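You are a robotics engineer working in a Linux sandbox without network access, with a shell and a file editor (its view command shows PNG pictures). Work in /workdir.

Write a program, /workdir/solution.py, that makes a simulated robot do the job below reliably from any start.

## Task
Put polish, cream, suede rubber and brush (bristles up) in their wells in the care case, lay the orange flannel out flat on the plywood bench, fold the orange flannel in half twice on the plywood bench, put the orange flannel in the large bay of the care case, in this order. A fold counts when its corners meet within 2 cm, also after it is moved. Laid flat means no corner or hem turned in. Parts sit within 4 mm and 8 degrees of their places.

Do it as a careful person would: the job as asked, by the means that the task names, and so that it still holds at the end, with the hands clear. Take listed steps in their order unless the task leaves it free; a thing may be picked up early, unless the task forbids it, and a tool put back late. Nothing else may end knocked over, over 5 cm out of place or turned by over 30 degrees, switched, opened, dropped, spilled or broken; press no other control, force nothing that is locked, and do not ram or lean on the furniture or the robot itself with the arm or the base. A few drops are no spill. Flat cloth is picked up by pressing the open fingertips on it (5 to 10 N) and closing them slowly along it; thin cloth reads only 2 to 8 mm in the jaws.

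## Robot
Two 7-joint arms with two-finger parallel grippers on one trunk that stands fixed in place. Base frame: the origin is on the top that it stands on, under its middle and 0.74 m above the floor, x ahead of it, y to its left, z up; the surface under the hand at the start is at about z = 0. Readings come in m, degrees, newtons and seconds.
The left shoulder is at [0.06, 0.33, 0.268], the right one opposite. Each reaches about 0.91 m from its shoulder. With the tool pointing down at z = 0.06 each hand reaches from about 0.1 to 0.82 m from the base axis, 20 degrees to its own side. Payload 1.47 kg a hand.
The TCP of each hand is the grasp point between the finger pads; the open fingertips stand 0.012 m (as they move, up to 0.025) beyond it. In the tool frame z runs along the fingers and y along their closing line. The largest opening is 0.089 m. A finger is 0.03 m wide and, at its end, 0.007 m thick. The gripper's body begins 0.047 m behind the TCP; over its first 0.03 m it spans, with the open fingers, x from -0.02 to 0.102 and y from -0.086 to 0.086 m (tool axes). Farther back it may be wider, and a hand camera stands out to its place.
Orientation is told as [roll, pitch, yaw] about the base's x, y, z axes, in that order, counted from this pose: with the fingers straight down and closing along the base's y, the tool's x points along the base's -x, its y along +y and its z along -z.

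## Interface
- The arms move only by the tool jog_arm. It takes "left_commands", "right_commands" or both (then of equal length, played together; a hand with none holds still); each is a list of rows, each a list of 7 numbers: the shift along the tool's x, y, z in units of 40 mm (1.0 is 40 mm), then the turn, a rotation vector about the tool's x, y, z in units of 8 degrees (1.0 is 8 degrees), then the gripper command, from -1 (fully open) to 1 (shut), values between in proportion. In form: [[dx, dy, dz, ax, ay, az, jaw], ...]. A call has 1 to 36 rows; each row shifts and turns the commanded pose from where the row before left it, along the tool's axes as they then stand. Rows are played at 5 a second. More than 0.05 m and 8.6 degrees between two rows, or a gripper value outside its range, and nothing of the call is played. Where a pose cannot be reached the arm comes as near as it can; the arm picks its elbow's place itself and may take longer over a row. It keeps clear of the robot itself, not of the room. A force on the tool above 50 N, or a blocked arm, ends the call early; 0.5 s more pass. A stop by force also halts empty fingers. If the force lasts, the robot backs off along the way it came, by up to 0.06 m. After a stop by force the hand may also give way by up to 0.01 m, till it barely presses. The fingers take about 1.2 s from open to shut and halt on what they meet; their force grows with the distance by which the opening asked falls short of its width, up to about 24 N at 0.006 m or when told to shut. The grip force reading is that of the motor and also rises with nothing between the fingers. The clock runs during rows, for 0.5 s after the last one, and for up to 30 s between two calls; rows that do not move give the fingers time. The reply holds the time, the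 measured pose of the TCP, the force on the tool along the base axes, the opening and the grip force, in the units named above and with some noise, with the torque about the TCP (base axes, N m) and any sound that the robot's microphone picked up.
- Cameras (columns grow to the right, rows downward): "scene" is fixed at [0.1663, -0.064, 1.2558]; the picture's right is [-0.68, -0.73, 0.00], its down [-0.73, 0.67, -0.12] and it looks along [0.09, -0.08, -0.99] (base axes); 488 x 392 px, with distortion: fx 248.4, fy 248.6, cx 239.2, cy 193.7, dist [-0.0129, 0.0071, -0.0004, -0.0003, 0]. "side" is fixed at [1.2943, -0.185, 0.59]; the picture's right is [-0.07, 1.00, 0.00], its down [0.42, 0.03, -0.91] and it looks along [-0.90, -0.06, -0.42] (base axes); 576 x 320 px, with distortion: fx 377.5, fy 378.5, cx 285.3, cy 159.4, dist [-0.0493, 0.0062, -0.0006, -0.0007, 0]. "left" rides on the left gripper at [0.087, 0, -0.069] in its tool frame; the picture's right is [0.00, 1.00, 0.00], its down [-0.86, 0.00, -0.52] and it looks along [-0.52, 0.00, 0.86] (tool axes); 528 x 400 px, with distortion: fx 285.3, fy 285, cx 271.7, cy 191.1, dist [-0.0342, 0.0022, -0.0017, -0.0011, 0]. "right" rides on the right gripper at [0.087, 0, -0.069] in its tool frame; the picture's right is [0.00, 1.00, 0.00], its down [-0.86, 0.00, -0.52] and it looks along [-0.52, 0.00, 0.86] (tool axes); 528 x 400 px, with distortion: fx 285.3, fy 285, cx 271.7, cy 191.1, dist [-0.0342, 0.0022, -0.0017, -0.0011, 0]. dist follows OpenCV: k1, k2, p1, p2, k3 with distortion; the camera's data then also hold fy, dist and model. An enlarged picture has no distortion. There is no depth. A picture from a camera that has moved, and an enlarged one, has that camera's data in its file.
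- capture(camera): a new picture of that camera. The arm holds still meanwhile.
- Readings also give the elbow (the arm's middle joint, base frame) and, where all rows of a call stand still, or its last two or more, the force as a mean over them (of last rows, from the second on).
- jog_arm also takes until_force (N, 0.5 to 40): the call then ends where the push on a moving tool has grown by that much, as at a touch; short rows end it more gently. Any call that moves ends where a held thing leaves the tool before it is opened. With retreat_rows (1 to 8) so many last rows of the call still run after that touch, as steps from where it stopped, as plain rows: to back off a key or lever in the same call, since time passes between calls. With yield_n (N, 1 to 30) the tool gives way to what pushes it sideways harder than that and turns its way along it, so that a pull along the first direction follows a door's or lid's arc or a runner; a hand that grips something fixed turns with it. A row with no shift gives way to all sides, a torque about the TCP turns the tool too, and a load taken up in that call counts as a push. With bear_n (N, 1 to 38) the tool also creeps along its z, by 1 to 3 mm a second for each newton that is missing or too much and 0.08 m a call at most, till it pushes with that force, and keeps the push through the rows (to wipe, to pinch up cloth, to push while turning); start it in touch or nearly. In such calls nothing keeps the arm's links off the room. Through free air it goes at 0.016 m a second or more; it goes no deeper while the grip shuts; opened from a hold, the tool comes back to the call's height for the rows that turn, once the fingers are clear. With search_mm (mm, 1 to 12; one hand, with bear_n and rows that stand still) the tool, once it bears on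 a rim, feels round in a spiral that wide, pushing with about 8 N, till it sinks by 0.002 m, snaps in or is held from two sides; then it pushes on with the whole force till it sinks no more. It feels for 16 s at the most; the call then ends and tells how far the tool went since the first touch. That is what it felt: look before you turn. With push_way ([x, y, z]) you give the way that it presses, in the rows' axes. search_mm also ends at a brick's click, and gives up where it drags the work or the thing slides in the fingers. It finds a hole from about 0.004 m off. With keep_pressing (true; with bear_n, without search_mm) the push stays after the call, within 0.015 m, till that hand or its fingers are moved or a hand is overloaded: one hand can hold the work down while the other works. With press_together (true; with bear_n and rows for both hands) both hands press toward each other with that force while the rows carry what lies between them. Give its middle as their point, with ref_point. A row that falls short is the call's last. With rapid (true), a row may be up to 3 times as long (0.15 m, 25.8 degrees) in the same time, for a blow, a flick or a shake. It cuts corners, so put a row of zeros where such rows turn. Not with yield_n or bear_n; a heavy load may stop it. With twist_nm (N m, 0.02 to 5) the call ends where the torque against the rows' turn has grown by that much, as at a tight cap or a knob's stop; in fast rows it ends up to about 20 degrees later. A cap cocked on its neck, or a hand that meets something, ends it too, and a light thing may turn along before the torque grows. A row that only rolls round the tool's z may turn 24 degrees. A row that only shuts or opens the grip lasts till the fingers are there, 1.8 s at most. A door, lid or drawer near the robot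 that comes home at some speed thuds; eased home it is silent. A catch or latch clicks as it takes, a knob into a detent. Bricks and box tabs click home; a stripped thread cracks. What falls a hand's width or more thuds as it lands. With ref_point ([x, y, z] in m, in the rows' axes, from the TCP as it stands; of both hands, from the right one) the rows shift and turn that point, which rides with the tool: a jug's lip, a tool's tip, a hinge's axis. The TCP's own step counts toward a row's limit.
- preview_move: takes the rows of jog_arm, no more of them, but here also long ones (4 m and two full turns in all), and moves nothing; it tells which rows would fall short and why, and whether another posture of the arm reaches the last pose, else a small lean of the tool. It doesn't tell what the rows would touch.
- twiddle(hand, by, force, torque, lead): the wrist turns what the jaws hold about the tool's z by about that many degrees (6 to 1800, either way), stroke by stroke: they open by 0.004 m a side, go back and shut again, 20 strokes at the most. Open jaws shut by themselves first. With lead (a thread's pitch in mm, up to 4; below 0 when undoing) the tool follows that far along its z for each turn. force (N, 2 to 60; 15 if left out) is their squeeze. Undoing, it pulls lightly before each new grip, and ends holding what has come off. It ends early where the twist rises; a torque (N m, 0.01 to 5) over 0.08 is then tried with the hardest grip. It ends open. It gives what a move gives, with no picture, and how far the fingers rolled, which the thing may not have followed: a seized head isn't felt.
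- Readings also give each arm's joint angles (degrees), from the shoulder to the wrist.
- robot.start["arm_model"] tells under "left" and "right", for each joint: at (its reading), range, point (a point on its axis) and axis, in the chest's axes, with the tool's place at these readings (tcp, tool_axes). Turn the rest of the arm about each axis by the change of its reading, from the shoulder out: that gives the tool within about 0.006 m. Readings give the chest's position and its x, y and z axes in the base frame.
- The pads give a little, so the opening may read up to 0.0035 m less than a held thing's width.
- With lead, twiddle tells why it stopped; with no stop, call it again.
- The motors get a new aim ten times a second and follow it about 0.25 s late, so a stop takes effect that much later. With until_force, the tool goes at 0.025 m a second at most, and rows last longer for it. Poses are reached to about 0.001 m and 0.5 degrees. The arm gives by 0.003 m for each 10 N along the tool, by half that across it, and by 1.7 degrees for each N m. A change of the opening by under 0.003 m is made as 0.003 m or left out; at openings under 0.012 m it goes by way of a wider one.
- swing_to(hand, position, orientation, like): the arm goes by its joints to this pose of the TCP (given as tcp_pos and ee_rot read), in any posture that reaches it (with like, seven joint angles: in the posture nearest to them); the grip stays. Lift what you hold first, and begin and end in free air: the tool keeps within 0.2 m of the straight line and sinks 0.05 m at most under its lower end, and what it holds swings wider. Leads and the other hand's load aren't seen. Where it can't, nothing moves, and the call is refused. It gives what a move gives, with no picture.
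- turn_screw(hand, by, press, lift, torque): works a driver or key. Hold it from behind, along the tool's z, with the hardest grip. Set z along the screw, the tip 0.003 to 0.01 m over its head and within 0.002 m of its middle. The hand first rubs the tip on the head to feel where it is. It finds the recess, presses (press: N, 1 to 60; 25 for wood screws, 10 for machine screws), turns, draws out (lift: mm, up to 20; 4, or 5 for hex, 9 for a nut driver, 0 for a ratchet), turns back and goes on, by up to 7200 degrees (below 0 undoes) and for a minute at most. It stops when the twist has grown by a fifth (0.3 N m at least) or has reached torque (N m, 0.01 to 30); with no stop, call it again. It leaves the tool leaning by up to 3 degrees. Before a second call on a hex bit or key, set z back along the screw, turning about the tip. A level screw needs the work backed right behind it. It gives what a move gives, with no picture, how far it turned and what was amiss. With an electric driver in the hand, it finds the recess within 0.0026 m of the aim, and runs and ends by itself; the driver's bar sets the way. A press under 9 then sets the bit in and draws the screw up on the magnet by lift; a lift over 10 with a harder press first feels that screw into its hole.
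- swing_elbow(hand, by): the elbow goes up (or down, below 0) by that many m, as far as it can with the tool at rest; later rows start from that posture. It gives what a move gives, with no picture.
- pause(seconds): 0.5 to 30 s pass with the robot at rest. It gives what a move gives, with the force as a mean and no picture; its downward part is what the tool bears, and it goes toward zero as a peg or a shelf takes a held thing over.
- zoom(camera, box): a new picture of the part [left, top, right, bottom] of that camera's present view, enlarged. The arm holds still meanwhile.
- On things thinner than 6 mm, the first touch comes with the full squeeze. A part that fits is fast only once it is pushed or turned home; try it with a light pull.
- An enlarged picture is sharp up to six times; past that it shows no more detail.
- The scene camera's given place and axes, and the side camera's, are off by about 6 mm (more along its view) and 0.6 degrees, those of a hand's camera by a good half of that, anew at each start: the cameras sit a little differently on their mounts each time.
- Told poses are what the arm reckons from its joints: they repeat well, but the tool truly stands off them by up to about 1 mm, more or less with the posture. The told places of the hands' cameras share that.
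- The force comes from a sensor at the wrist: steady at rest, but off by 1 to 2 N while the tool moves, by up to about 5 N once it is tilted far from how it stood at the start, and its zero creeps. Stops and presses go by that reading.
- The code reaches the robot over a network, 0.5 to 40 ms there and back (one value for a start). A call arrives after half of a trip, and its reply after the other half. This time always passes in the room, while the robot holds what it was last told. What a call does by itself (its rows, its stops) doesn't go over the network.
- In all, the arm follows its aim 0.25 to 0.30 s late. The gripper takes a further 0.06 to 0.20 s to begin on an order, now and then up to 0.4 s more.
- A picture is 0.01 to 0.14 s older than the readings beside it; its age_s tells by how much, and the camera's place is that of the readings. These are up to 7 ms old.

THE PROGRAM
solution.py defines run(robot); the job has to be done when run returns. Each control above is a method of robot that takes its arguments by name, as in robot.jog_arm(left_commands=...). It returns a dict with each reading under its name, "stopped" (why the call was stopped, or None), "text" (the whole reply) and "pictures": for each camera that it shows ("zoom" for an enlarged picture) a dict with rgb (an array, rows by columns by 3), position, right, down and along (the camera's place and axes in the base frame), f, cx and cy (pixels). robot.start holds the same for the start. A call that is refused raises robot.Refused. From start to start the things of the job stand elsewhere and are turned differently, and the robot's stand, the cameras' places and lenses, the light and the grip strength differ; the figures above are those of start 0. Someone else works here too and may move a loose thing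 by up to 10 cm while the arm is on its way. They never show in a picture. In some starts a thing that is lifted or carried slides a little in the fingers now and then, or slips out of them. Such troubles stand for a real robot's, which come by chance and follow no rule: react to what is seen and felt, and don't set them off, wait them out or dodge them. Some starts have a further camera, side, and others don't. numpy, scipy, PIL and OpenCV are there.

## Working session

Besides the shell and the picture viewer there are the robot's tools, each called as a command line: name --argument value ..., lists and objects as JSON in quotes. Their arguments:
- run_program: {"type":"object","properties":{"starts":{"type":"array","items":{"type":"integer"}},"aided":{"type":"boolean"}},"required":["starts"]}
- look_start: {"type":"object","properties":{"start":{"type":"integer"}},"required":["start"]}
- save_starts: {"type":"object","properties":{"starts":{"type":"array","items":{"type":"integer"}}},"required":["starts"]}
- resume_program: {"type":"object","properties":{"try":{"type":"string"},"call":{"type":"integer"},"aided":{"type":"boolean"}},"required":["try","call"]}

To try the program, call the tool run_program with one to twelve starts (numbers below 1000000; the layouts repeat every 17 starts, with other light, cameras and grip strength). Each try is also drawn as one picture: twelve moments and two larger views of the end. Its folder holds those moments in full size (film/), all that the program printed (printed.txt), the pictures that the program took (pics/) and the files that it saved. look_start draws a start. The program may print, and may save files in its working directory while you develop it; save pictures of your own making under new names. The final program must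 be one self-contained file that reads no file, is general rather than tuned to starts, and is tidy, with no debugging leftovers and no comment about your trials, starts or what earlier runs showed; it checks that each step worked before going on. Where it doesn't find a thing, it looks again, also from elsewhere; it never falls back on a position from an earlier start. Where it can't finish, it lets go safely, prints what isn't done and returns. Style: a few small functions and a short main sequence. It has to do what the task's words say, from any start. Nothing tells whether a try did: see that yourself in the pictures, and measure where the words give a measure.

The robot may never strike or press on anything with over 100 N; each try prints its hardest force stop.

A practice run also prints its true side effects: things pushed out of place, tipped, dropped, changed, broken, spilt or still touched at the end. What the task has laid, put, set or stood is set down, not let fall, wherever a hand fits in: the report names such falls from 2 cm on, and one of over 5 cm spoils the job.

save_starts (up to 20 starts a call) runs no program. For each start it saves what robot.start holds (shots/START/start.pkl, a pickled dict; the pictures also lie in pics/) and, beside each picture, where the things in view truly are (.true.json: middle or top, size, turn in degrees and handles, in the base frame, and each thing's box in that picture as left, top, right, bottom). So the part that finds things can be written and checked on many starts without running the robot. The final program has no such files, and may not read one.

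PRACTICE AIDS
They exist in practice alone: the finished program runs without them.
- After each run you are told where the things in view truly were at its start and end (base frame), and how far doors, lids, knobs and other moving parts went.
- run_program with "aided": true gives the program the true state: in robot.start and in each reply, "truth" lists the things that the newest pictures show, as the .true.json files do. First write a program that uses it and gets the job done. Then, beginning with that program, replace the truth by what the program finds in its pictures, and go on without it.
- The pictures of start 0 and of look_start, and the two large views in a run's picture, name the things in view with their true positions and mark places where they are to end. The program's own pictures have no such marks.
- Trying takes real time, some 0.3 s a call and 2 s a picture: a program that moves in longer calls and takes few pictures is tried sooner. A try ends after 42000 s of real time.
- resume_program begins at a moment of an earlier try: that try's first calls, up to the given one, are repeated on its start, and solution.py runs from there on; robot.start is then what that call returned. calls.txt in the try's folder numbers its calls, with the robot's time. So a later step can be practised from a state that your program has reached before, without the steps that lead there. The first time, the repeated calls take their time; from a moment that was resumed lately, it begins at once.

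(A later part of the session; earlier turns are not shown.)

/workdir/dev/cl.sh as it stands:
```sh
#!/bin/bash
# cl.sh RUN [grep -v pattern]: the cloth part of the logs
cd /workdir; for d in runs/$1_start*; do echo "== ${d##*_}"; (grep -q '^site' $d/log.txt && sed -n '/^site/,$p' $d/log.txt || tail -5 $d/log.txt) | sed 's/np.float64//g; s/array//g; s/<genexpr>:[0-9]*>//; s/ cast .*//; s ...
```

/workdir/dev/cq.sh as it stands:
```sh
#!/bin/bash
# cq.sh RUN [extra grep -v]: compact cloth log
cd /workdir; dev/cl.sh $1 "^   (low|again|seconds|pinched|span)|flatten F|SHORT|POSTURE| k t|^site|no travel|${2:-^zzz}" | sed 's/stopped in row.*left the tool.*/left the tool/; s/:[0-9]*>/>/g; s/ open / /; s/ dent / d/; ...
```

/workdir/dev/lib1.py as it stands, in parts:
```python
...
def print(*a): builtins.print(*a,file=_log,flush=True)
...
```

View /tmp/m.png

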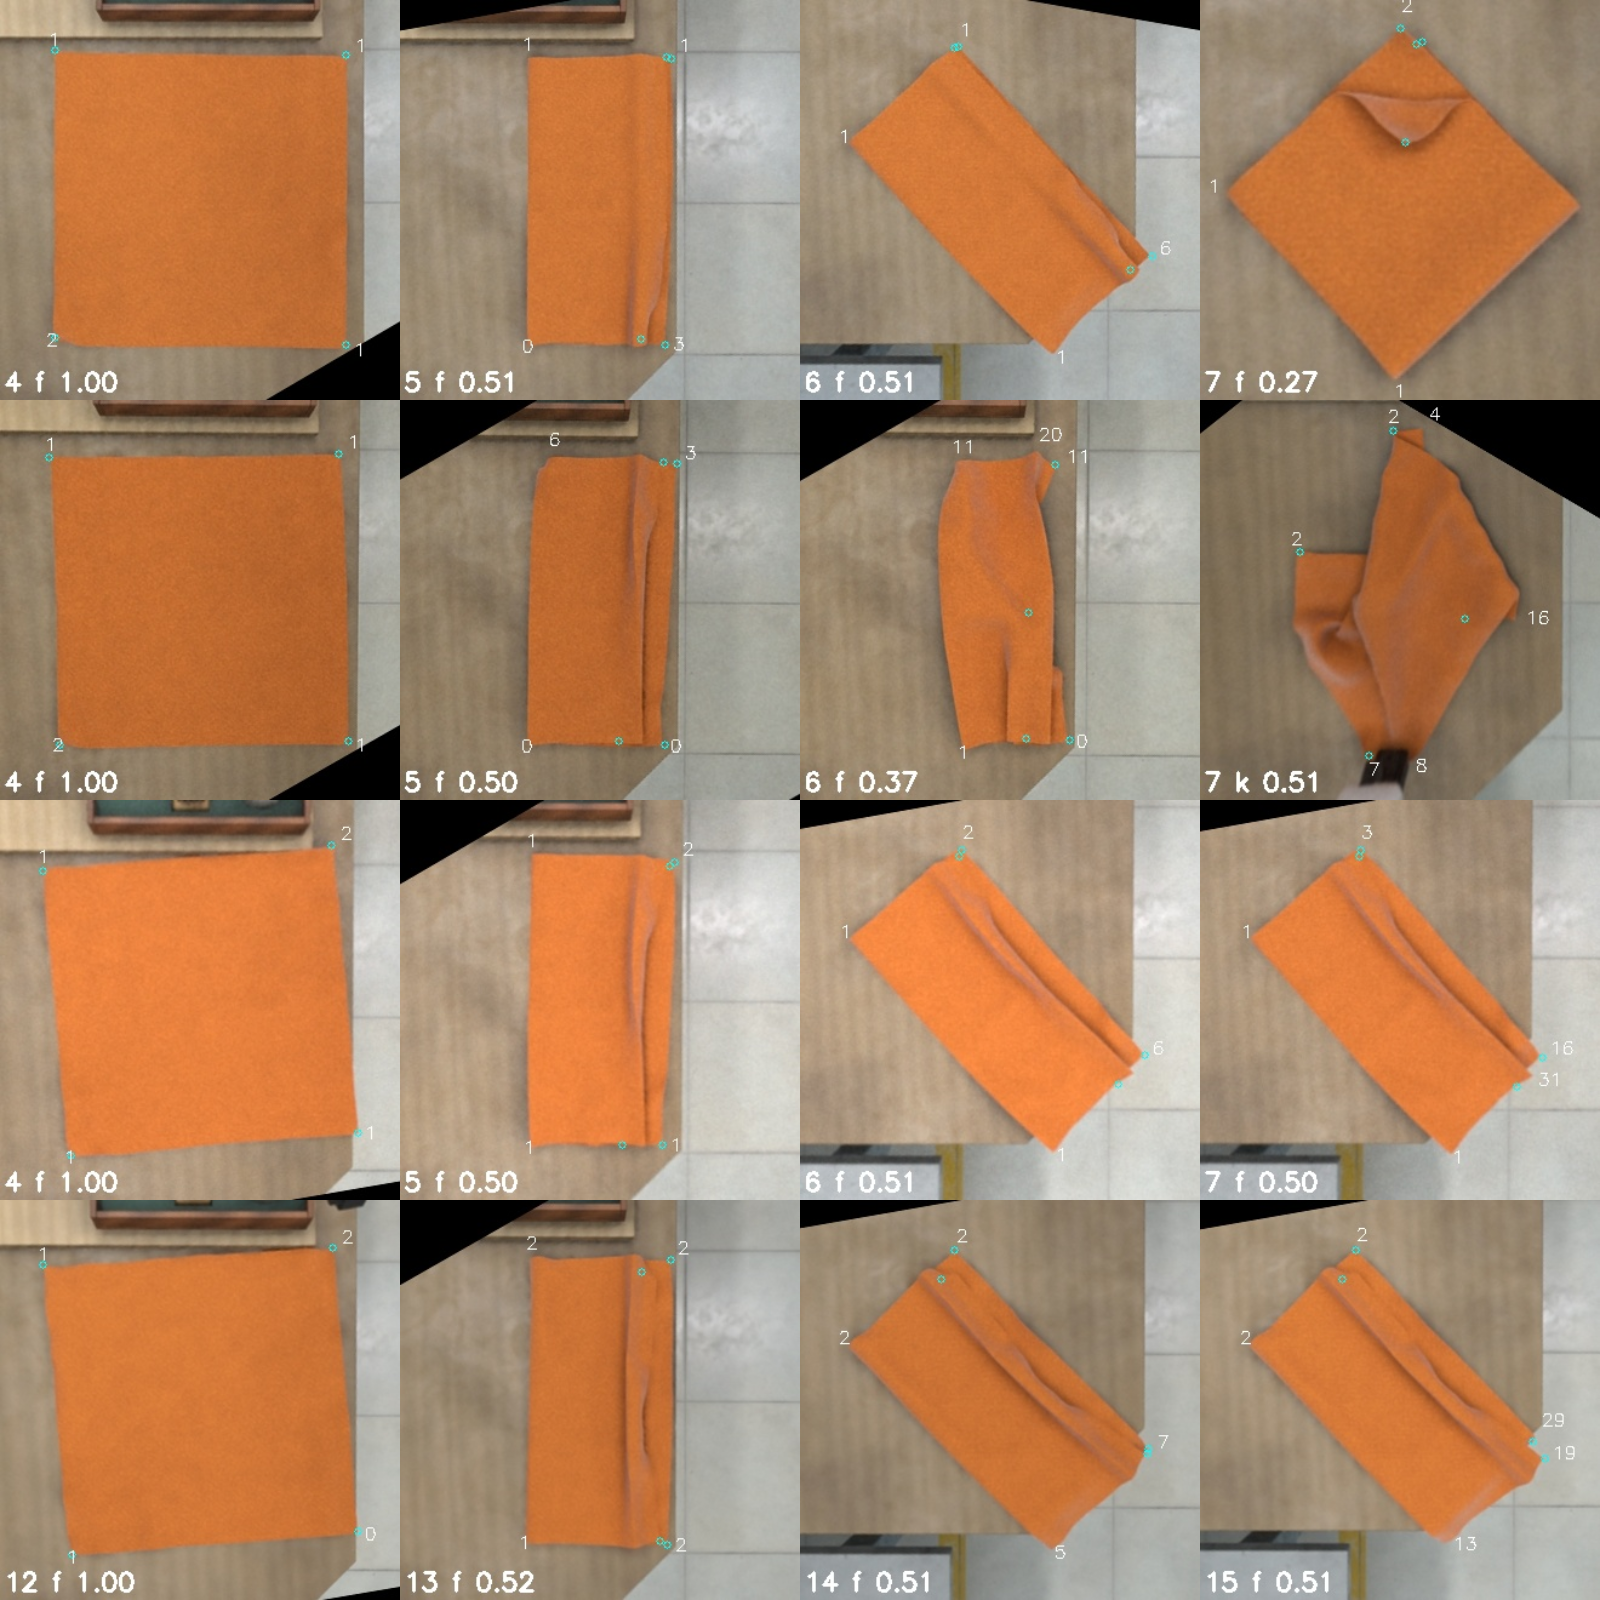

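```bash
cd /workdir; ls runs | tr '\n' ' ' | cut -c1-3000; echo; sed -n '/^def unpinch/,/^def let_go/p;/^def fold_once/,/^def slide_to/p;/^def lay_out/,/^def spread/p;/^RETURN/,/^FLIP/p' runs/045_start4/solution.py | head -120; sh dev/cq.sh 045; grep -A14 "fold_once" runs/047_start8/log.txt | grep -v "^#" | head -60
```

```text
002_start0 003_start0 004_start0 004_start1 004_start2 004_start3 004_start4 004_start5 005_start1 005_start3 006_start0 007_start1 007_start11 007_start6 008_start0 009_start11 009_start6 009_start8 010_start0 010_start1 010_start11 010_start12 010_start13 010_start15 010_start16 010_start2 010_start4 010_start6 010_start7 010_start8 011_start11 011_start15 012_start0 012_start1 012_start12 012_start6 013_start6 014_start0 014_start1 014_start12 014_start13 014_start2 014_start6 015_start1 015_start16 015_start2 015_start4 015_start5 015_start7 016_start16 017_start1 017_start2 017_start4 017_start5 017_start7 018_start2 019_start2 020_start2 021_start2 022_start0 023_start0 023_start10 024_start0 024_start10 025_start0 025_start9 026_start0 027_start0 028_start0 029_start0 030_start0 031_start0 032_start0 033_start0 034_start0 035_start0 036_start0 037_start0 038_start0 039_start0 040_start0 041_start0 042_start0 042_start1 042_start3 042_start4 043_start0 043_start1 043_start4 044_start1 044_start10 044_start4 044_start8 045_start0 045_start1 045_start10 045_start4 045_start8 046_start1 047_start0 047_start1 047_start10 047_start4 047_start5 047_start8 

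def unpinch(arms, way):
    """Stands the pinching fingers down and opens them toward `way`, which draws the pleats out flat."""
    hands = {hand: with_jaw(arms.at[hand], 0) for hand in arms.holding}
    arms.holding.clear()
    arms.move(hands, rest=2, bear_n=5)
    jaws = [0, *np.linspace(0.009, PINCH + 0.006, 7), PINCH + 0.006]
    arms.move({hand: [with_finger_still(arms.at[hand], jaw, way) for jaw in jaws] for hand in hands}, bear_n=5)
    arms.move({hand: raised(arms.at[hand], 0.05) for hand in hands}, step=0.015)


def let_go(arms):
def lay_out(arms, site, hung, sure):
    """Draws the hanging flannel down over the bench and lets go.

    If it surely hangs by a hem, that hem is let go just beyond the bench's edge, so that the pleats drop out of it,
    and the flannel is then drawn back by its other two corners.
    """
    go(arms, hem_way(site.place, *hung, SPREAD[1:]), step=0.018)
    go(arms, hem_way(site.place, *hung, OVER_EDGE if sure else [(0.115, 0.025), (0.11, 0.008)]), step=0.01)
    arms.holding.clear()
    ways = {hand: [with_finger_still(with_jaw(arms.at[hand], 0), jaw, heading(0)) for jaw in (0.01, 0.02, 0.03, 0.04, 0.04)]
            for hand in SIDE}
    arms.move({hand: way + [shifted(way[-1], [0.012, 0, z]) for z in (0.02, 0.07)] for hand, way in ways.items()}, step=0.015)
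    if sure:
        flannel = find_flannel(arms, site.case, site.place + [0.05, 0, 0])
        left, right = (corner_of(flannel, 135 * side) + 0.035 * heading(-45 * side) for side in (1, -1))
        goal, half = site.place - [FLANNEL / 2 - 0.02, 0, 0], np.array([0, norm(left - right) / 2 + 0.005, 0])
        drag(arms, {"left": (left, goal + half), "right": (right, goal - half)}, [0], 0.01)


def spread(arms, site, left, right, sure=False):
RETURN = [(-TOP - 0.004, TOP + 0.002), (-0.7 * TOP, 0.91 * TOP), (-0.3 * TOP, 0.64 * TOP),
          (0.002, 0.036), (0.007, 0.018), (0, 0.005)]


def lower_hem(arms, site, middle):
    """The middle and the slant of the hem that lies on the bench, or None unless both its corners lie open."""
    left, right = (lower_corner(arms.picture(hand), hand, middle + [0, SIDE[hand] * FLANNEL / 2, 0], site.case)
                   for hand in SIDE)
    if left is None or right is None or abs(norm(left - right) - FLANNEL + 0.003) > 0.014:
        return None
    return (left + right) / 2, bearing(left - right) - 90


def fold_once(arms, site, flannel):
def fold_once(arms, site, flannel):
    """Lifts the far hem, lays the lower half on the bench and brings the hem back over it on to the other hem."""
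    """Lifts the far hem, lays the lower half on the bench and brings the hem back over it on to the other hem."""
    yaw, far = wrap(flannel.yaw, 90), site.place + [0.06, 0, 0]
    yaw, far = wrap(flannel.yaw, 90), site.place + [0.06, 0, 0]
    tips = {hand: Tip(corner_of(flannel, yaw + 45 * side), yaw + 45 * side + 180) for hand, side in SIDE.items()}
    tips = {hand: Tip(corner_of(flannel, yaw + 45 * side), yaw + 45 * side + 180) for hand, side in SIDE.items()}
    hung = hang_up(arms, tips, 1, far, LAY, ONE_LAYER)
    hung = hang_up(arms, tips, 1, far, LAY, ONE_LAYER)
    for _ in range(4 if hung else 0):
    for _ in range(4 if hung else 0):
        go(arms, hem_way(far, *hung, LAY[1:]), step=0.015, rest=2)
        go(arms, hem_way(far, *hung, LAY[1:]), step=0.015, rest=2)
        hem = far, 0
        hem = far, 0
        for steps in (RETURN[:3], RETURN[3:]):
        for steps in (RETURN[:3], RETURN[3:]):
            if hem := hem and lower_hem(arms, site, hem[0]):
            if hem := hem and lower_hem(arms, site, hem[0]):
                go(arms, hem_way(hem[0] - REACH * heading(hem[1]), *hung, steps, hem[1]), step=0.01, rest=2)
                go(arms, hem_way(hem[0] - REACH * heading(hem[1]), *hung, steps, hem[1]), step=0.01, rest=2)
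        if hem:
        if hem:
            return unpinch(arms, heading(hem[1]))
            return unpinch(arms, heading(hem[1]))
        go(arms, hem_way(far, *hung, [(-0.05, 0.2), LAY[0]]), step=0.02, rest=4)
        go(arms, hem_way(far, *hung, [(-0.05, 0.2), LAY[0]]), step=0.02, rest=4)
    if not hung:
    if not hung:
        raise Mishap
        raise Mishap
    lay_out(arms, site, hung, True)
    lay_out(arms, site, hung, True)




def slide_to_edge(arms, site, flannel, folds, side):
def slide_to_edge(arms, site, flannel, folds, side):
    """Slides the flannel till the side that faces this way juts over the cut corner. Returns that side and its length."""
    for _ in range(5):
        if not has_shape(flannel, folds, 6):
            break
        side += wrap(flannel.yaw - side, 90)
        along = np.percentile((flannel.outline - flannel.middle) @ heading(side), [8, 92])
        goal = site.edge + (OVERHANG - along[1]) * heading(OUT)
        off = (flannel.middle - goal) @ turn(OUT * UP)
        if (np.abs(off[:2]) < [0.003, 0.008]).all() and abs(wrap(OUT - side)) < 2.5:
            return [flannel.middle + end * heading(side) for end in along]
        drag(arms, {"left": (flannel.middle, goal)}, [flannel.yaw, flannel.yaw + 90], 0.07, wrap(OUT - side))
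        flannel, side = find_flannel(arms, site.case, goal), OUT
    raise Mishap


def grip_faces(arms, site, hem, least):
    """Brings one finger up from below the jutting hem and shuts the other on it. Returns the fingertips' place."""
    out = heading(OUT)
    tip = hem - ((hem - site.edge) @ out - CLEAR) * out
    way = [with_finger_still(touching(tip + beyond * out + z * UP, OUT + 90, 0, 50, OUT + 180), jaw, UP)
           for beyond, z, jaw in ((0.035, 0.1, 0.06), (0.035, -0.032, 0.06), (0, -0.032, 0.06), (0, -0.012, 0.045),
                                  (0, 0.002, 0.03), (0, 0.005, 0.009), (0, 0.005, 0))]
    if not (arms.travel({"left": way[0]}) and arms.can_go({"left": way[1:]})):
        raise Mishap
    go(arms, {"left": way[1]}, step=0.02)
    go(arms, {"left": way[2]}, step=0.012, rest=2)
    go(arms, {"left": way[3:]}, step=0.006, rest=5)
    if arms.width("left") < least:
        arms.move({"left": way[-2::-1]}, step=0.012)
        raise Mishap
    arms.holding.add("left")
    return tip


def slip_off(arms, way, along):
    """Lifts the upper finger off the cloth and draws the lower one out from under it."""

== start0 
#0 t269 [206,175] d63 [] 0.28 g [98,110] z [1,1,11,5] bench 
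#2 t351 [296,283] d35 [] 0.90 g [254,280] z [5,3,1,2] EDGE 
#3 t407 [298,217] d14 [] 0.76 g [232,236] z [-74,-87,1,1] 
#4 t436 [299,297] d8 [0] 1.00 g [293,294] z [1,1,1,1] fold_once EDGE MISHAP t517 fold_once>lay_out>lay_out>go:1076 [0.0012,0.002] 
#5 t533 [298,248] d20 [] 0.79 g [238,247] z [3,1,19,1] EDGE 
#6 t590 [295,222] d8 [] 0.79 g [236,240] z [3,1,-73,-71] 
#7 t617 [297,297] d6 [0] 1.00 g [295,295] z [2,1,1,3] fold_once 
#8 t684 [303,153] d12 [1] 0.50 top-low [[-13,1,4],[13,6,1]] fold_again 
#9 t704 [302,153] d12 [1] 0.51 top-low [[-9,10,8],[13,-4,1]] 
#10 t721 [301,152] d13 [1] 0.51 top-low [[-8,10,10],[13,-4,1]] faces 0.0027 [-0.1 -0.7 4.7] 
#11 t751 [153,152] d10 [2] 0.27 G 22 [[-5,9,1],[-1,-5,2],[-1,3,4],[7,-7,9]] put_in_bay 
#12 t775 [155,148] d9 [2] 0.26 G 23 [[5,-8,-4],[2,5,2],[1,-3,3],[-8,6,9]] 
#13 t792 [154,149] d9 [2] 0.27 G 24 [[4,-8,-6],[1,5,-1],[1,-3,0],[-7,6,9]] faces 0.0048 [-0.4 -0.5 2.9] 
#14 t847 [151,149] d7 [2] 0.26 G 24 [[10,6,18],[-5,4,18],[3,0,21],[-7,-9,27]] END t850 0.26 G 24 [[10,6,18],[-5,4,18],[3,0,21],[-7,-9,27]] 
== start1 END t360 0.26 g [95,114] z [13,1,1,2] 
== start10 
#0 t304 [226,179] d78 [] 0.32 g [88,106] z [1,2,1,4] bench 
#2 t412 [293,271] d38 [] 0.77 g [210,260] z [18,1,28,1] EDGE 
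#3 t502 [299,237] d20 [] 0.79 g [180,207] z [1,1,2,5] no plan {'left': 10,'right': 10} MISHAP t502 flatten>spread>lay_out>lay_out>drag:1147 [0.0888,0.0396] 
#4 t504 [299,239] d21 [] 0.79 g [180,207] z [1,1,2,5] EDGE 
#5 t558 [298,237] d19 [] 0.81 g [245,251] z [-58,-70,3,4] no plan {'left': 10,'right': 10} MISHAP t558 flatten>spread>lay_out>lay_out>drag:1147 [0.0883,0.04] 
#6 t560 [298,238] d21 [] 0.81 g [245,251] z [-58,-70,3,4] EDGE 
#7 t614 [303,202] d9 [] 0.71 g [180,194] z [1,4,-62,-73] no plan {'left': 10,'right': 10} MISHAP t614 flatten>spread>lay_out>lay_out>drag:1147 [0.0888,0.04] 
#8 t617 [302,203] d10 [] 0.71 g [180,194] z [1,4,-62,-73] EDGE 
#9 t720 [305,222] d14 [] 0.76 g [149,185] z [4,3,1,3] no plan {'left': 10,'right': 10} MISHAP t720 flatten>spread>lay_out>lay_out>drag:1147 [0.0888,0.0396] 
#10 t723 [306,222] d14 [] 0.76 g [149,185] z [4,3,1,3] EDGE 
#11 t782 [304,207] d12 [] 0.73 g [191,193] z [1,3,-58,-68] no plan {'left': 10,'right': 10} MISHAP t782 flatten>spread>lay_out>lay_out>drag:1147 [0.0888,0.0405] 
#12 t785 [302,208] d12 [] 0.73 g [191,193] z [1,3,-58,-68] flatten True 
#13 t825 [194,191] d60 [] 0.29 g [38,73] z [3,6,1,5] no plan {'left': 6} bench 
#15 t929 [291,257] d102 [] 0.62 g [50,214] z [2,1,3,3] EDGE 
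#16 t1019 [296,244] d36 [] 0.77 g [216,228] z [15,10,-56,-56] no plan {'left': 10,'right': 10} MISHAP t1019 flatten>spread>lay_out>lay_out>drag:1147 [0.0797,0.0405] 
#17 t1021 [295,245] d36 [] 0.77 g [216,228] z [15,10,-56,-56] EDGE 
#18 t1076 [297,224] d36 [] 0.73 g [228,243] z [-69,-86,2,11] no plan {'left': 10,'right': 10} MISHAP t1076 flatten>spread>lay_out>lay_out>drag:1147 [0.0883,0.04] 
#19 t1079 [298,224] d35 [] 0.73 g [228,243] z [-69,-86,2,11] EDGE 
#20 t1135 [301,241] d19 [] 0.82 g [231,241] z [1,1,-57,-72] no plan {'left': 10,'right': 10} MISHAP t1135 flatten>spread>lay_out>lay_out>drag:1147 [0.0883,0.04] 
#21 t1137 [302,241] d19 [] 0.82 g [231,241] z [1,1,-57,-72] EDGE 
#22 t1203 [314,199] d25 [] 0.67 g [116,126] z [1,1,1,3] END t1206 0.67 g [116,126] z [1,1,1,3] 
== start4 
#0 t271 [194,188] d56 [] 0.33 g [97,112] z [1,2,23,3] bench 
#2 t349 [297,291] d29 [] 0.94 g [262,282] z [5,3,1,1] EDGE 
#3 t402 [299,224] d10 [] 0.78 g [237,239] z [-72,-72,1,15] 
#4 t431 [301,300] d9 [0] 1.00 g [293,294] z [1,1,1,2] fold_once EDGE 
#5 t528 [298,238] d10 [] 0.81 g [241,246] z [-63,-59,8,6] 
#6 t556 [301,300] d9 [0] 1.00 g [292,292] z [1,1,1,4] fold_once 
#7 t619 [308,149] d8 [1] 0.50 top-low [[5,1,1],[2,-8,2]] fold_again 
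#8 t641 [305,149] d10 [1] 0.51 top-low [[5,-4,1],[-5,-7,2]] 
#9 t659 [305,149] d11 [1] 0.51 top-low [[4,-4,1],[-5,-7,2]] faces 0.0023 [0.4 0.2 0.1] 
#10 t689 [154,153] d6 [2] 0.27 G 19 [[9,-2,1],[-8,-1,3],[4,-4,3],[-5,8,9]] put_in_bay 
#11 t712 [153,153] d6 [2] 0.27 G 17 [[-9,1,1],[-3,4,3],[8,2,4],[4,-7,9]] faces 0.0044 [-0.7 -0.4 3.6] 
#12 t771 [149,149] d5 [2] 0.27 G 15 [[-7,0,18],[-3,3,20],[7,3,21],[2,-6,27]] END t775 0.27 G 15 [[-7,0,18],[-3,3,20],[7,3,21],[2,-6,27]] 
== start8 
#0 t323 [234,159] d73 [] 0.29 g [104,110] z [7,2,6,5] MISHAP t376 flatten>trail>pinch>pinch:1116 [0.0,0.0887] 
#1 t387 [207,188] d64 [] 0.32 g [113,118] z [1,1,2,6] bench 
#3 t476 [293,257] d135 [] 0.61 g [147,169] z [4,27,1,5] MISHAP t535 flatten>spread>hang_up>go:1076 [0.0025,0.0013] 
#4 t562 [287,121] d29 [] 0.33 g [19,31] z [15,20,1,1] EDGE 
#5 t634 [287,245] d77 [] 0.64 g [99,228] z [-8,26,7,1] no plan {'left': 10,'right': 10} MISHAP t634 flatten>spread>lay_out>lay_out>drag:1147 [0.0887,0.0395] 
#6 t638 [287,244] d77 [] 0.64 g [99,228] z [-8,26,7,1] EDGE 
#7 t689 [298,245] d29 [] 0.79 g [238,247] z [1,24,-45,-57] no plan {'left': 10,'right': 10} MISHAP t689 flatten>spread>lay_out>lay_out>drag:1147 [0.0887,0.04] 
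#8 t692 [301,242] d27 [] 0.79 g [238,247] z [1,24,-45,-57] bench 
#10 t809 [356,167] d111 [] 0.37 g [55,160] z [7,20,5,2] flatten True 
#11 t867 [281,168] d46 [] 0.42 g [55,81] z [6,25,8,1] EDGE 
#12 t929 [295,203] d24 [] 0.63 g [73,128] z [9,25,23,1] no plan {'left': 10,'right': 10} MISHAP t929 flatten>spread>lay_out>lay_out>drag:1147 [0.0887,0.0405] 
#13 t933 [295,203] d23 [] 0.63 g [73,128] z [9,25,23,1] EDGE 
#14 t1005 [299,234] d14 [] 0.79 g [172,188] z [9,23,15,1] no plan {'left': 10,'right': 10} MISHAP t1005 flatten>spread>lay_out>lay_out>drag:1147 [0.0887,0.0405] 
#15 t1008 [297,234] d13 [] 0.79 g [172,188] z [9,23,15,1] MISHAP t1086 flatten>spread>hang_up>stretch>stretch>go:1076 [0.0015,0.0013] 
#16 t1113 [302,100] d15 [] 0.32 g [15,44] z [1,18,14,1] EDGE 
#17 t1176 [285,223] d108 [] 0.51 g [114,147] z [1,-43,22,1] no plan {'left': 10,'right': 10} MISHAP t1176 flatten>spread>lay_out>lay_out>drag:1147 [0.0887,0.0405] 
#18 t1181 [285,223] d108 [] 0.51 g [114,147] z [1,-43,22,1] EDGE 
#19 t1256 [274,165] d82 [] 0.40 g [120,202] z [-93,1,1,-106] no plan {'left': 10,'right': 10} MISHAP t1256 flatten>spread>lay_out>lay_out>drag:1147 [0.0885,0.0405] 
#20 t1259 [271,166] d70 [] 0.40 g [120,202] z [-93,1,1,-106] bench 
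#22 t1342 [274,185] d83 [] 0.44 g [55,117] z [1,1,5,1] END t1345 0.44 g [55,117] z [1,1,5,1] 
fold_once 
   pinched {'l': 0.0025, 'r': 0.0025}
   span 0.258
   low l [0.474, 0.341, 0.001] [-2.0, -2.0]
   low r [0.45, 0.06, 0.001] None
   low l [0.476, 0.338, 0.001] [-2.0, -1.0]
   low r [0.444, 0.058, 0.001] None
   low l [0.475, 0.339, 0.001] [-2.0, -1.0]
   low r [0.446, 0.059, 0.001] None
   EDGE
fold_once 
   pinched {'l': 0.0025, 'r': 0.0025}
   span 0.260
   low l [0.48, 0.34, 0.001] [-2.0, -1.0]
   low r [0.453, 0.056, 0.001] [-0.0, 0.0]
   low l [0.477, 0.34, 0.001] [-2.0, -1.0]
   low r [0.446, 0.057, 0.001] None
   low l [0.479, 0.338, 0.001] [-2.0, -1.0]
   low r [0.441, 0.058, 0.001] None
   EDGE
fold_once 
   pinched {'l': 0.0025, 'r': 0.0025}
   span 0.259
   low l [0.474, 0.343, 0.001] [-1.0, -1.0]
   low r [0.455, 0.057, 0.001] [-1.0, 1.0]
   low l [0.476, 0.343, 0.001] None
   low r [0.471, 0.054, 0.002] [-1.0, 0.0]
   low l [0.474, 0.342, 0.001] [-2.0, -2.0]
   low r [0.445, 0.059, 0.001] None
   low l [0.475, 0.342, 0.001] [-2.0, -1.0]
   low r [0.448, 0.057, 0.001] [-0.0, 1.0]
   EDGE
fold_once 
   pinched {'l': 0.0025, 'r': 0.0025}
   span 0.257
   low l [0.477, 0.341, 0.001] [-2.0, 0.0]
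   low r [0.457, 0.054, 0.001] [-1.0, 1.0]
   low l [0.479, 0.341, 0.001] [-2.0, -1.0]
   low r [0.472, 0.051, 0.001] [-1.0, 2.0]
   pin z [np.float64(3.4), np.float64(4.6)] [0.0025, 0.0025]
fold_again 
  MISHAP t1021 fold_again:1390>slide_to_edge:1367 [0.0887, 0.0395]
```

```bash
cd /workdir; head -c 2500 dev/c1.py; echo ......; grep -n "^def \|^#" dev/c0.py dev/c2.py dev/c3.py dev/c4.py dev/c5.py dev/c6.py dev/c7.py | cut -c1-170; sed -n 1,60p dev/c2.py | cut -c1-220
```

```text
def run(robot):
    arms=Arms(robot); case=np.array([0.442,-0.16,0]); M=case+[0.1005,0.5675,0]
    arms.robot.capture(camera='scene')
    box,size=fold2(arms,M,45,'f'); log(gaps())
    carry(arms,M,45,np.r_[box[:2],0],case+[0,-0.073,0.017],'c'); log(gaps())
......
dev/c0.py:1:# experimental cloth primitives
dev/c0.py:2:def touching(point, yaw, jaw, lean=0, toward=0):
dev/c0.py:6:def up(p,dz): return shifted(p,dz*UP)
dev/c0.py:7:def pinch(arms, at, force=7, stride=0.007):
dev/c0.py:14:def tr(): return TRUTH['orange flannel']
dev/c0.py:15:def corners(): return np.array(tr()['own_corners'])
dev/c0.py:16:def keep(im,tag):
dev/c0.py:18:def film(arms,tag,at,half=0.2,cam=None):
dev/c0.py:24:def top(arms,tag,at,half=0.23):
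dev/c0.py:33:def lay_way(place,ahead,span,yaw,hand,prof):
dev/c0.py:37:def spread_plans(tips,place,w=0.04,a=0.018,b=0.025):
dev/c0.py:53:def stretch(arms,first,most=0.3):
dev/c0.py:60:def release(arms,hands,w=0.035,force=4):
dev/c0.py:63:def spread(arms,tips,place,tag,films=True,**kw):
dev/c2.py:2:def cloth_map(picture,middle,half=0.25):
dev/c2.py:8:def outline_of(mask,places):
dev/c2.py:13:def line_fit(p):
dev/c2.py:16:def tips_of(mask,places,slope):
dev/c2.py:26:def top(arms,tag,at,half=0.25,show=True,hand='left'):
dev/c2.py:44:def held_at(hand,point,yaw):
dev/c2.py:47:def pinches(hand,point,line,w=0.04):
dev/c2.py:52:def release(arms,outs,w=0.035,force=4):
dev/c2.py:56:def kite_way(hand,end,way,yaw): return [held_at(hand,end+s*heading(way)+z*UP,yaw) for s,z in KPROF]
dev/c2.py:58:def lay_way(hand,place,ahead,span,yaw): return [held_at(hand,place+[ahead*x,SIDE[hand]*span/2,z],yaw) for x,z in PROF]
dev/c2.py:61:def gripped(arms,hands):
dev/c2.py:63:def let_go(arms):
dev/c2.py:67:def take(arms,at,anyway=False):
dev/c2.py:73:def kite(arms,t,end):
dev/c2.py:84:def spread(arms,T,place,tag,films=True):
dev/c2.py:108:def is_pair(a,b):
dev/c2.py:111:def flatten_once(arms,case,tag,T,films=False,prefer=0):
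dev/c2.py:120:def stretch(arms,d,most=0.3):
dev/c3.py:1:def gaps(): C=corners(); return [round(1000*norm((C[i]-C[j])[:2])) for i,j in itertools.combinations(range(4),2)]
dev/c3.py:2:def leaning(point,yaw,lean,toward): return touching(point,yaw,0,lean,toward)
dev/c3.py:4:def drape_way(end,way,yaw,prof=FPROF): return [leaning(end+s*heading(way)+z*UP,yaw,l,way+180) for s,z,l in prof]
dev/c3.py:5:def slip_off(arms,hands,way,w=0.02):
dev/c3.py:8:def fold(arms,points,line,ends,way,tag,w=0.04,force=7,prof=FPROF,films=True):
dev/c4.py:1:def finger_at(point,yaw,jaw,lean,toward,side):
dev/c4.py:5:def torque(arms,h): return np.array(arms.last[h+'_wrist_torque'])
dev/c4.py:6:def edge_pinch(arms,hand,hem,inward,yaw,depth,clear,thick,force=7,stride=0.005):
dev/c4.py:18:def flip(arms,hand,pin,end,way,yaw,tag,prof=FLIP,w=0.024):
dev/c4.py:27:def hem_now(arms,x,view):
dev/c4.py:29:def eprobe(arms,tag,hem,inward,depth,clear=0.008,thick=0.0012,stride=0.005,yaw=None,hand='left'):
dev/c4.py:36:def slide(arms,moves,force=3,step=0.004):
dev/c4.py:47:def sprobe(arms,tag,c,line,w=0.04,force=7,stride=0.007,lift=0.04,hand='left',cam='right'):
dev/c4.py:58:def shove(arms,a,b,yaw,spin=0,w=0.07,force=4,hand='left'):
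dev/c4.py:64:def touch_edge(arms,at,out,z,yaw,lean=50,hand='left'):
dev/c4.py:70:def face_grip(arms,at,out,tag,yaw,lean=50,hand='left'):
dev/c5.py:1:def choose(arms,options,tries=4):
dev/c5.py:10:def pinch2(arms,at,into,force=7,stride=0.006):
dev/c5.py:18:def flip_options(pairs,diag,w,depth,a,prof):
dev/c5.py:31:def flip1(arms,pairs,diag,w,depth,a,tag,prof=FL1,comb=0.03):
dev/c5.py:38:def ordered():
dev/c6.py:1:def near_shot(arms,tag,hand='right'):
dev/c6.py:3:def zlay(arms,F,x0,y0,tag,depth=0.055,a=0.017,w=0.04,force=7,films=True,over=0.008,rforce=5,extra=0.006):
dev/c6.py:29:def report(arms,tag,view):
dev/c7.py:1:def look_rect(arms,tag,at,half=0.2,hand='left',show=True):
dev/c7.py:5:def shove2(arms,a,b,line,spin,w=0.07,force=4):
dev/c7.py:12:def to_edge(arms,tag,view,M,out,over,period):
dev/c7.py:20:def grip_edge(arms,at,out,tag,yaw=135,lean=50,hand='left'):
dev/c7.py:27:def fold2(arms,M,out,tag):
dev/c7.py:40:def carry(arms,M,out,view,bay,tag):
PITCH=0.0008
def cloth_map(picture,middle,half=0.25):
    plan,places=from_above(picture,np.r_[middle[:2],0.002],half,PITCH)
    rg,gb,light=colours(plan,1.0)
    mask=blobs(smoothed(rg>0.31,3,5),1500)
    mask=ndimage.binary_fill_holes(max(mask,key=lambda b:(b&(gb>0.5)).sum()))
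    return mask,places,plan,np.clip(np.percentile(gb[mask],85)-gb,0,1)
def outline_of(mask,places):
    pts=places[border(mask)]; pts=ndimage.gaussian_filter1d(pts,1.0,axis=0,mode='wrap')
    if np.cross(pts,np.roll(pts,-1,0))[:,2].sum()<0: pts=pts[::-1]
    pts=np.r_[pts,pts[:1]]; s=np.r_[0,np.cumsum(norm(np.diff(pts,axis=0)))]; t=np.arange(0,s[-1],0.001)
    return np.stack([np.interp(t,s,c) for c in pts.T],1)
def line_fit(p):
    m=p.mean(0); d=np.linalg.svd(p-m,full_matrices=False)[2][0]; d=d*np.sign(d@(p[-1]-p[0]))
    return m,d,np.abs(np.cross(p-m,d)[:,2]).max()
def tips_of(mask,places,slope):
    o=outline_of(mask,places); inner=ndimage.binary_erosion(mask,iterations=3); P,S=places[inner],slope[inner]
    n=len(o); a,b=unit(o-np.roll(o,14,0)),unit(np.roll(o,-14,0)-o)
    bend=np.degrees(np.arctan2(np.cross(a,b)[:,2],(a*b).sum(1))); out=[]
    for i in np.flatnonzero((bend==ndimage.maximum_filter1d(bend,29,mode='wrap'))&(bend>45)):
        sides=[o[(i+s*np.arange(330))%n] for s in (1,-1)]
        fits=[line_fit(p[4:30]) for p in sides]; (m1,d1,e1),(m2,d2,e2)=fits
        t=np.linalg.lstsq(np.c_[d1,-d2],m2-m1,rcond=None)[0]; x=m1+t[0]*d1; r=norm(P-o[i])
        out.append(dict(at=o[i],x=x,into=bearing(d1+d2),angle=np.degrees(np.arccos(d1@d2)),blunt=norm(o-x).min(),bent=max(e1,e2),slope=[S[r<d].mean() if (r<d).any() else 1 for d in (0.02,0.05)]))
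    return out
def top(arms,tag,at,half=0.25,show=True,hand='left'):
    at=np.r_[at[:2],0]; other={h:(arms.at[h] if h in arms.holding else PARK[h]) for h in SIDE}
    opts=[view_pose(at-0.03*heading(y),y,0.44,s) for y in SIDE[hand]*np.array([90,180,270]) for s in (0,15,-15,25,-25)]
    opts.sort(key=lambda p:-min(0.02,room({**other,hand:p}))+0.0003*norm(p[4:6]+20*heading(p[3]-90)[:2])+0.00001*abs(p[3]-arms.at[hand][3]))
    assert any(arms.travel({hand:p}) for p in opts[:6])
    pic=arms.picture(hand,at,half)
    mask,pl,plan,slope=cloth_map(pic,at,half); im=plan['rgb'].copy(); C=corners(); T=tips_of(mask,pl,slope)
    px=lambda q:tuple(((q-pl[0,0])[:2]/PITCH).round().astype(int).tolist())
    Cs=on_plane(pic,project(pic,C),0.002)
    for i,k in enumerate(Cs): cv2.circle(im,px(k),4,(0,255,255),1); cv2.putText(im,str(i),px(k+0.005),0,0.6,(0,255,255),2)
    for t in T:
        t['true']=int(np.argmin(norm(Cs-t['at']))) if norm(Cs-t['at']).min()<0.009 else None
        t['cost']=((t['angle']-90)/15)**2+(t['slope'][0]/0.1)**2+(t['slope'][1]/0.1)**2+(t['bent']/0.0015)**2
        cv2.line(im,px(t['at']),px(t['at']-0.012*heading(t['into'])),(255,255,255),1); cv2.putText(im,'%.0f'%t['cost'],px(t['at']-0.02*heading(t['into'])),0,0.6,(255,255,255),1)
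    if show: keep(im,tag+' %.2f'%tr()['lies_open'])
    pickle.dump((pic,tr(),at),open('top_%s.pkl'%tag,'wb')); T.sort(key=lambda t:t['cost'])
    log(tag,'t=%.0f'%arms.last['clock'],'z',C[:,2].round(3).tolist(),tr()['lies_open'],'area %.2f'%(mask.sum()*PITCH**2/0.28**2),'sides',norm(C-np.roll(C,1,0)).round(3),[(t['true'],round(t['cost'])) for t in T[:5]])
    return C,T
def held_at(hand,point,yaw):
    out=(point-np.array([0.06,0.33*SIDE[hand],0]))*[1,1,0]; high=min(1,point[2]/0.25); r=norm(out)
    return touching(point,yaw,0,np.clip(190*(r-np.clip(r,0.25+0.14*high,0.66-0.16*high)),-40,40),bearing(out))
def pinches(hand,point,line,w=0.04):
    for y in wrist_yaws(hand,line+90):
        for lean in (0,12,-12,24,-24):
            p=touching(point*[1,1,0],y,w,lean,y)
            if room({hand:p})>0: yield abs(lean)*0.0006,p
def release(arms,outs,w=0.035,force=4):
    arms.move({h:[with_jaw(shifted(arms.at[h],o*j/2),j) for j in [0,0,0,0.009,0.016,0.023,0.03,w,w]] for h,o in outs.items()},bear_n=force)
    arms.move({h:up(arms.at[h],0.05) for h in outs},step=0.015); arms.holding-=set(outs)
KPROF=[(-0.30,0.39),(-0.36,0.375),(-0.30,0.335),(-0.2,0.24),(-0.09,0.09),(-0.04,0.03),(0,0.012)]
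def kite_way(hand,end,way,yaw): return [held_at(hand,end+s*heading(way)+z*UP,yaw) for s,z in KPROF]
PROF=[(-0.10,0.30),(-0.165,0.275),(-0.12,0.245),(-0.03,0.17),(0.05,0.07),(0.09,0.025),(0.115,0.003)]
def lay_way(hand,place,ahead,span,yaw): return [held_at(hand,place+[ahead*x,SIDE[hand]*span/2,z],yaw) for x,z in PROF]
D=0.027
G=dict(w=0.04,a=0.017,b=0.027,stride=0.007,force=7)
```

```bash
cd /workdir; for r in 042 043 044; do grep -H "top-low\| G " runs/${r}_start*/log.txt | cut -c6-170; done | awk '{k=$1; sub(/:.*/,"",k); print}' | head -60; cat dev/off.py dev/view.py
```

```text
042_start0/log.txt:#7 f t569 [307, 150] dent 7 [1] open 0.52 top-low [[-5, 3, 2], [5, 5, 2]]
042_start0/log.txt:#8 f t588 [307, 151] dent 9 [1] open 0.51 top-low [[-2, 5, 3], [7, 2, 1]]
042_start0/log.txt:#9 f t603 [308, 150] dent 8 [1] open 0.52 top-low [[-2, 5, 3], [7, 2, 1]]
042_start0/log.txt:#10 f t618 [308, 150] dent 8 [1] open 0.52 top-low [[-2, 5, 3], [7, 2, 1]]
042_start0/log.txt:#11 f t634 [308, 150] dent 8 [1] open 0.52 top-low [[-2, 5, 3], [8, 2, 1]]
042_start0/log.txt:#12 f t649 [307, 150] dent 8 [1] open 0.52 top-low [[-2, 5, 3], [8, 2, 1]]
042_start0/log.txt:#13 f t650 [305, 150] dent 8 [1] open 0.52 top-low [[-2, 5, 3], [8, 2, 1]]
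042_start0/log.txt:#14 f t665 [308, 150] dent 8 [1] open 0.52 top-low [[-2, 5, 3], [8, 2, 1]]
042_start0/log.txt:#15 f t681 [307, 150] dent 8 [1] open 0.52 top-low [[-2, 5, 3], [8, 2, 1]]
042_start0/log.txt:#16 f t696 [308, 150] dent 8 [1] open 0.52 top-low [[-2, 5, 3], [8, 2, 1]]
042_start0/log.txt:#17 f t713 [307, 150] dent 9 [1] open 0.52 top-low [[-2, 5, 3], [7, 2, 1]]
042_start0/log.txt:#18 f t728 [307, 150] dent 9 [1] open 0.52 top-low [[-2, 5, 3], [7, 2, 1]]
042_start0/log.txt:#19 f t729 [305, 150] dent 8 [1] open 0.52 top-low [[-2, 5, 3], [7, 2, 1]]
042_start0/log.txt:#20 f t745 [306, 151] dent 8 [1] open 0.51 top-low [[-2, 5, 3], [7, 2, 1]]
042_start0/log.txt:#21 f t761 [307, 150] dent 8 [1] open 0.51 top-low [[-2, 6, 3], [7, 2, 1]]
042_start0/log.txt:#22 f t776 [306, 150] dent 8 [1] open 0.51 top-low [[-2, 6, 3], [7, 2, 1]]
042_start0/log.txt:#23 f t793 [307, 150] dent 8 [1] open 0.51 top-low [[-2, 6, 3], [7, 2, 1]]
042_start0/log.txt:#24 f t808 [307, 150] dent 8 [1] open 0.51 top-low [[-2, 6, 3], [7, 2, 1]]
042_start0/log.txt:#25 f t811 [306, 150] dent 8 [1] open 0.51 top-low [[-2, 6, 3], [7, 2, 1]]
042_start0/log.txt:#26 f t826 [306, 150] dent 8 [1] open 0.51 top-low [[-2, 6, 3], [7, 2, 1]]
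042_start0/log.txt:#27 f t842 [306, 150] dent 8 [1] open 0.51 top-low [[-2, 6, 3], [7, 2, 1]]
042_start0/log.txt:#28 f t857 [307, 150] dent 9 [1] open 0.51 top-low [[-2, 6, 3], [7, 2, 1]]
042_start0/log.txt:#29 f t872 [307, 150] dent 8 [1] open 0.52 top-low [[-2, 5, 3], [7, 2, 1]]
042_start0/log.txt:#30 f t887 [307, 150] dent 8 [1] open 0.52 top-low [[-2, 5, 3], [7, 2, 1]]
042_start0/log.txt:#31 f t889 [306, 150] dent 8 [1] open 0.52 top-low [[-2, 5, 3], [7, 2, 1]]
042_start0/log.txt:#32 f t905 [307, 150] dent 8 [1] open 0.52 top-low [[-2, 5, 3], [7, 2, 1]]
042_start0/log.txt:#33 f t920 [306, 150] dent 8 [1] open 0.52 top-low [[-2, 5, 3], [7, 2, 1]]
042_start0/log.txt:#34 f t935 [307, 150] dent 8 [1] open 0.52 top-low [[-2, 6, 2], [7, 2, 1]]
042_start0/log.txt:#35 f t950 [306, 150] dent 8 [1] open 0.52 top-low [[-2, 6, 2], [7, 2, 1]]
042_start0/log.txt:#36 f t966 [306, 150] dent 8 [1] open 0.52 top-low [[-2, 5, 3], [7, 2, 1]]
042_start0/log.txt:#37 f t968 [306, 150] dent 8 [1] open 0.52 top-low [[-2, 5, 3], [7, 2, 1]]
042_start0/log.txt:#38 f t983 [306, 150] dent 8 [1] open 0.52 top-low [[-2, 5, 3], [7, 2, 1]]
042_start0/log.txt:#39 f t998 [306, 150] dent 8 [1] open 0.52 top-low [[-2, 5, 3], [7, 2, 1]]
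042_start0/log.txt:#40 f t1014 [306, 150] dent 8 [1] open 0.52 top-low [[-2, 5, 3], [7, 2, 1]]
042_start0/log.txt:#41 f t1030 [306, 150] dent 8 [1] open 0.52 top-low [[-2, 5, 3], [7, 2, 1]]
042_start0/log.txt:#42 f t1045 [306, 150] dent 8 [1] open 0.52 top-low [[-2, 6, 2], [7, 2, 1]]
042_start0/log.txt:#43 f t1047 [306, 150] dent 7 [1] open 0.52 top-low [[-2, 6, 2], [7, 2, 1]]
042_start0/log.txt:#44 f t1063 [306, 150] dent 8 [1] open 0.52 top-low [[-2, 5, 2], [7, 2, 1]]
042_start0/log.txt:#45 f t1078 [306, 150] dent 8 [1] open 0.52 top-low [[-2, 5, 2], [7, 2, 1]]
042_start0/log.txt:#46 f t1093 [306, 150] dent 8 [1] open 0.52 top-low [[-2, 5, 2], [7, 2, 1]]
042_start0/log.txt:#47 f t1108 [307, 150] dent 8 [1] open 0.52 top-low [[-2, 5, 3], [8, 2, 1]]
042_start0/log.txt:#48 f t1123 [306, 150] dent 8 [1] open 0.52 top-low [[-2, 5, 3], [8, 2, 1]]
042_start0/log.txt:#49 f t1125 [306, 150] dent 8 [1] open 0.52 top-low [[-2, 5, 3], [8, 2, 1]]
042_start0/log.txt:#50 f t1140 [306, 150] dent 8 [1] open 0.52 top-low [[-2, 5, 3], [8, 2, 1]]
042_start0/log.txt:#51 f t1156 [306, 150] dent 8 [1] open 0.51 top-low [[-2, 6, 3], [8, 2, 1]]
042_start0/log.txt:#52 f t1170 [306, 150] dent 8 [1] open 0.52 top-low [[-2, 6, 3], [8, 2, 1]]
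042_start0/log.txt:#53 f t1185 [307, 150] dent 8 [1] open 0.52 top-low [[-2, 5, 3], [8, 2, 1]]
042_start0/log.txt:#54 f t1200 [307, 150] dent 8 [1] open 0.52 top-low [[-2, 5, 3], [8, 2, 1]]
042_start0/log.txt:#55 f t1202 [306, 150] dent 8 [1] open 0.52 top-low [[-2, 5, 3], [8, 2, 1]]
042_start0/log.txt:#56 f t1217 [306, 150] dent 8 [1] open 0.51 top-low [[-2, 5, 3], [8, 2, 1]]
042_start0/log.txt:#57 f t1232 [307, 150] dent 8 [1] open 0.51 top-low [[-2, 6, 3], [8, 2, 1]]
042_start0/log.txt:#58 f t1247 [306, 150] dent 8 [1] open 0.51 top-low [[-2, 6, 3], [8, 2, 1]]
042_start0/log.txt:#59 f t1261 [307, 150] dent 8 [1] open 0.51 top-low [[-2, 6, 3], [8, 2, 1]]
042_start0/log.txt:#60 f t1276 [306, 150] dent 8 [1] open 0.51 top-low [[-2, 6, 3], [8, 2, 1]]
042_start0/log.txt:#61 f t1278 [306, 150] dent 8 [1] open 0.51 top-low [[-2, 6, 3], [8, 2, 1]]
042_start0/log.txt:#62 f t1294 [306, 150] dent 8 [1] open 0.51 top-low [[-2, 5, 3], [8, 2, 1]]
042_start0/log.txt:#63 f t1308 [306, 149] dent 8 [1] open 0.51 top-low [[-2, 5, 3], [8, 2, 1]]
042_start0/log.txt:#64 f t1324 [307, 150] dent 8 [1] open 0.51 top-low [[-2, 5, 3], [8, 2, 1]]
042_start0/log.txt:#65 f t1338 [306, 150] dent 8 [1] open 0.51 top-low [[-2, 5, 3], [7, 2, 1]]
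042_start0/log.txt:#66 f t1353 [306, 150] dent 8 [1] open 0.52 top-low [[-2, 5, 3], [7, 2, 1]]
import os,sys,pickle,glob,json,time
sys.path.insert(0,'/workdir/dev')
from view import grid
for _f in sorted(glob.glob('/workdir/src/p*.py')): exec(open(_f).read())
np.set_printoptions(precision=3, suppress=True, linewidth=200)
def loadpic(f):
    j=json.load(open(f[:-4]+'.json')); p={k:(np.array(v) if isinstance(v,list) else v) for k,v in j.items()}; p['rgb']=cv2.imread(f)[...,::-1].copy(); p['cast']=np.zeros(3); return p
import numpy as np, cv2
def grid(ims,cols=3,w=528,h=400,out='/tmp/m.png',labels=None):
    rows=(len(ims)+cols-1)//cols; W=np.zeros((rows*h,cols*w,3),np.uint8)
    for k,i in enumerate(ims):
        if i.ndim==2: i=np.dstack([i]*3)
        i=np.clip(i,0,255).astype(np.uint8); s=min(w/i.shape[1],h/i.shape[0]); i=cv2.resize(i,(int(i.shape[1]*s),int(i.shape[0]*s)),interpolation=cv2.INTER_AREA if s<1 else cv2.INTER_LINEAR)
        if labels: cv2.putText(i,str(labels[k]),(3,14),0,0.45,(255,255,0),1)
        W[k//cols*h:k//cols*h+i.shape[0],k%cols*w:k%cols*w+i.shape[1]]=i
    cv2.imwrite(out,W[...,::-1])
```

```bash
cd /workdir; for r in 045 047; do for d in runs/${r}_start*; do awk -v d=$d '/^fold_once/{f=1;print d} /^#/{f=0} f&&/again|pinched/{print}' $d/log.txt; done; done | tr '\n' ' ' | sed 's/runs/\nruns/g; s/  */ /g'; echo; grep -h "^site" runs/047_start0/log.txt runs/047_start4/log.txt runs/047_start8/log.txt; awk '$0 ~ /t=?4[12][0-9]|42[0-9]\./' runs/047_start0/calls.txt | head -12; head -3 runs/047_start0/calls.txt; python -c "
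import pickle,numpy as np
p,t,m=pickle.load(open('runs/047_start0/top_04f.pkl','rb')); print(t)"
```

```text
runs/045_start0 pinched {'l': 0.0015, 'r': 0.002} 
runs/045_start0 pinched {'l': 0.0024, 'r': 0.0027} 
runs/045_start4 pinched {'l': 0.002, 'r': 0.0023} 
runs/045_start4 pinched {'l': 0.0023, 'r': 0.0023} 
runs/047_start0 pinched {'l': 0.0024, 'r': 0.0024} 
runs/047_start1 pinched {'l': 0.0023, 'r': 0.0023} 
runs/047_start1 pinched {'l': 0.0023, 'r': 0.002} 
runs/047_start4 pinched {'l': 0.0029, 'r': 0.0023} 
runs/047_start8 pinched {'l': 0.0025, 'r': 0.0025} 
runs/047_start8 pinched {'l': 0.0025, 'r': 0.0025} 
runs/047_start8 pinched {'l': 0.0025, 'r': 0.0025} 
runs/047_start8 pinched {'l': 0.0025, 'r': 0.0025} 
site [ 0.442 -0.059  0.126] edge err out/along [ 0.2 -4.1] front err 0.6 cast {'left': array([ 0.0082, -0.008 ,  0.    ]), 'right': array([0.0381, 0.0171, 0.    ])} mount {'left': array([ 0.003 , -0.0002,  0.0034,  0.1904,  0.1148,  0.2243]), 'right': array([ 0.001 , -0.0013,  0.0007,  0.0499,  0.0023, -0.0436])}
site [ 0.392 -0.06  -0.127] edge err out/along [-1.4 -4.4] front err -0.1 cast {'left': array([ 0.0326, -0.0014,  0.    ]), 'right': array([ 0.0379, -0.0194,  0.    ])} mount {'left': array([-0.0026, -0.0026,  0.0043,  0.1063, -0.0665, -0.0455]), 'right': array([ 0.0004, -0.0018, -0.0055,  0.0079,  0.1814,  0.0203])}
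site [ 0.393 -0.06  -0.143] edge err out/along [-1.2  6.7] front err -0.5 cast {'left': array([0.0161, 0.0041, 0.    ]), 'right': array([ 0.0051, -0.0194,  0.    ])} mount {'left': array([ 0.0006, -0.0019,  0.0002, -0.0575,  0.3499, -0.2309]), 'right': array([ 0.0039, -0.0003, -0.0011,  0.0181,  0.2058, -0.0044])}
298 420.3 s swing_to
299 420.3 s preview_move
300 421.6 s jog_arm
301 421.6 s zoom
302 427.2 s swing_to
1 3.3 s swing_to
2 4.9 s swing_to
3 4.9 s capture
{'name': 'orange flannel', 'centre': [0.434, 0.193, 0.001], 'corners': [[0.582, 0.342, 0.001], [0.287, 0.335, 0.001], [0.286, 0.042, 0.001], [0.583, 0.047, 0.001]], 'top_z': 0.008, 'own_corners': [[0.582, 0.342, 0.001], [0.583, 0.047, 0.001], [0.286, 0.042, 0.001], [0.287, 0.335, 0.001]], 'lies_open': 1.0}
```

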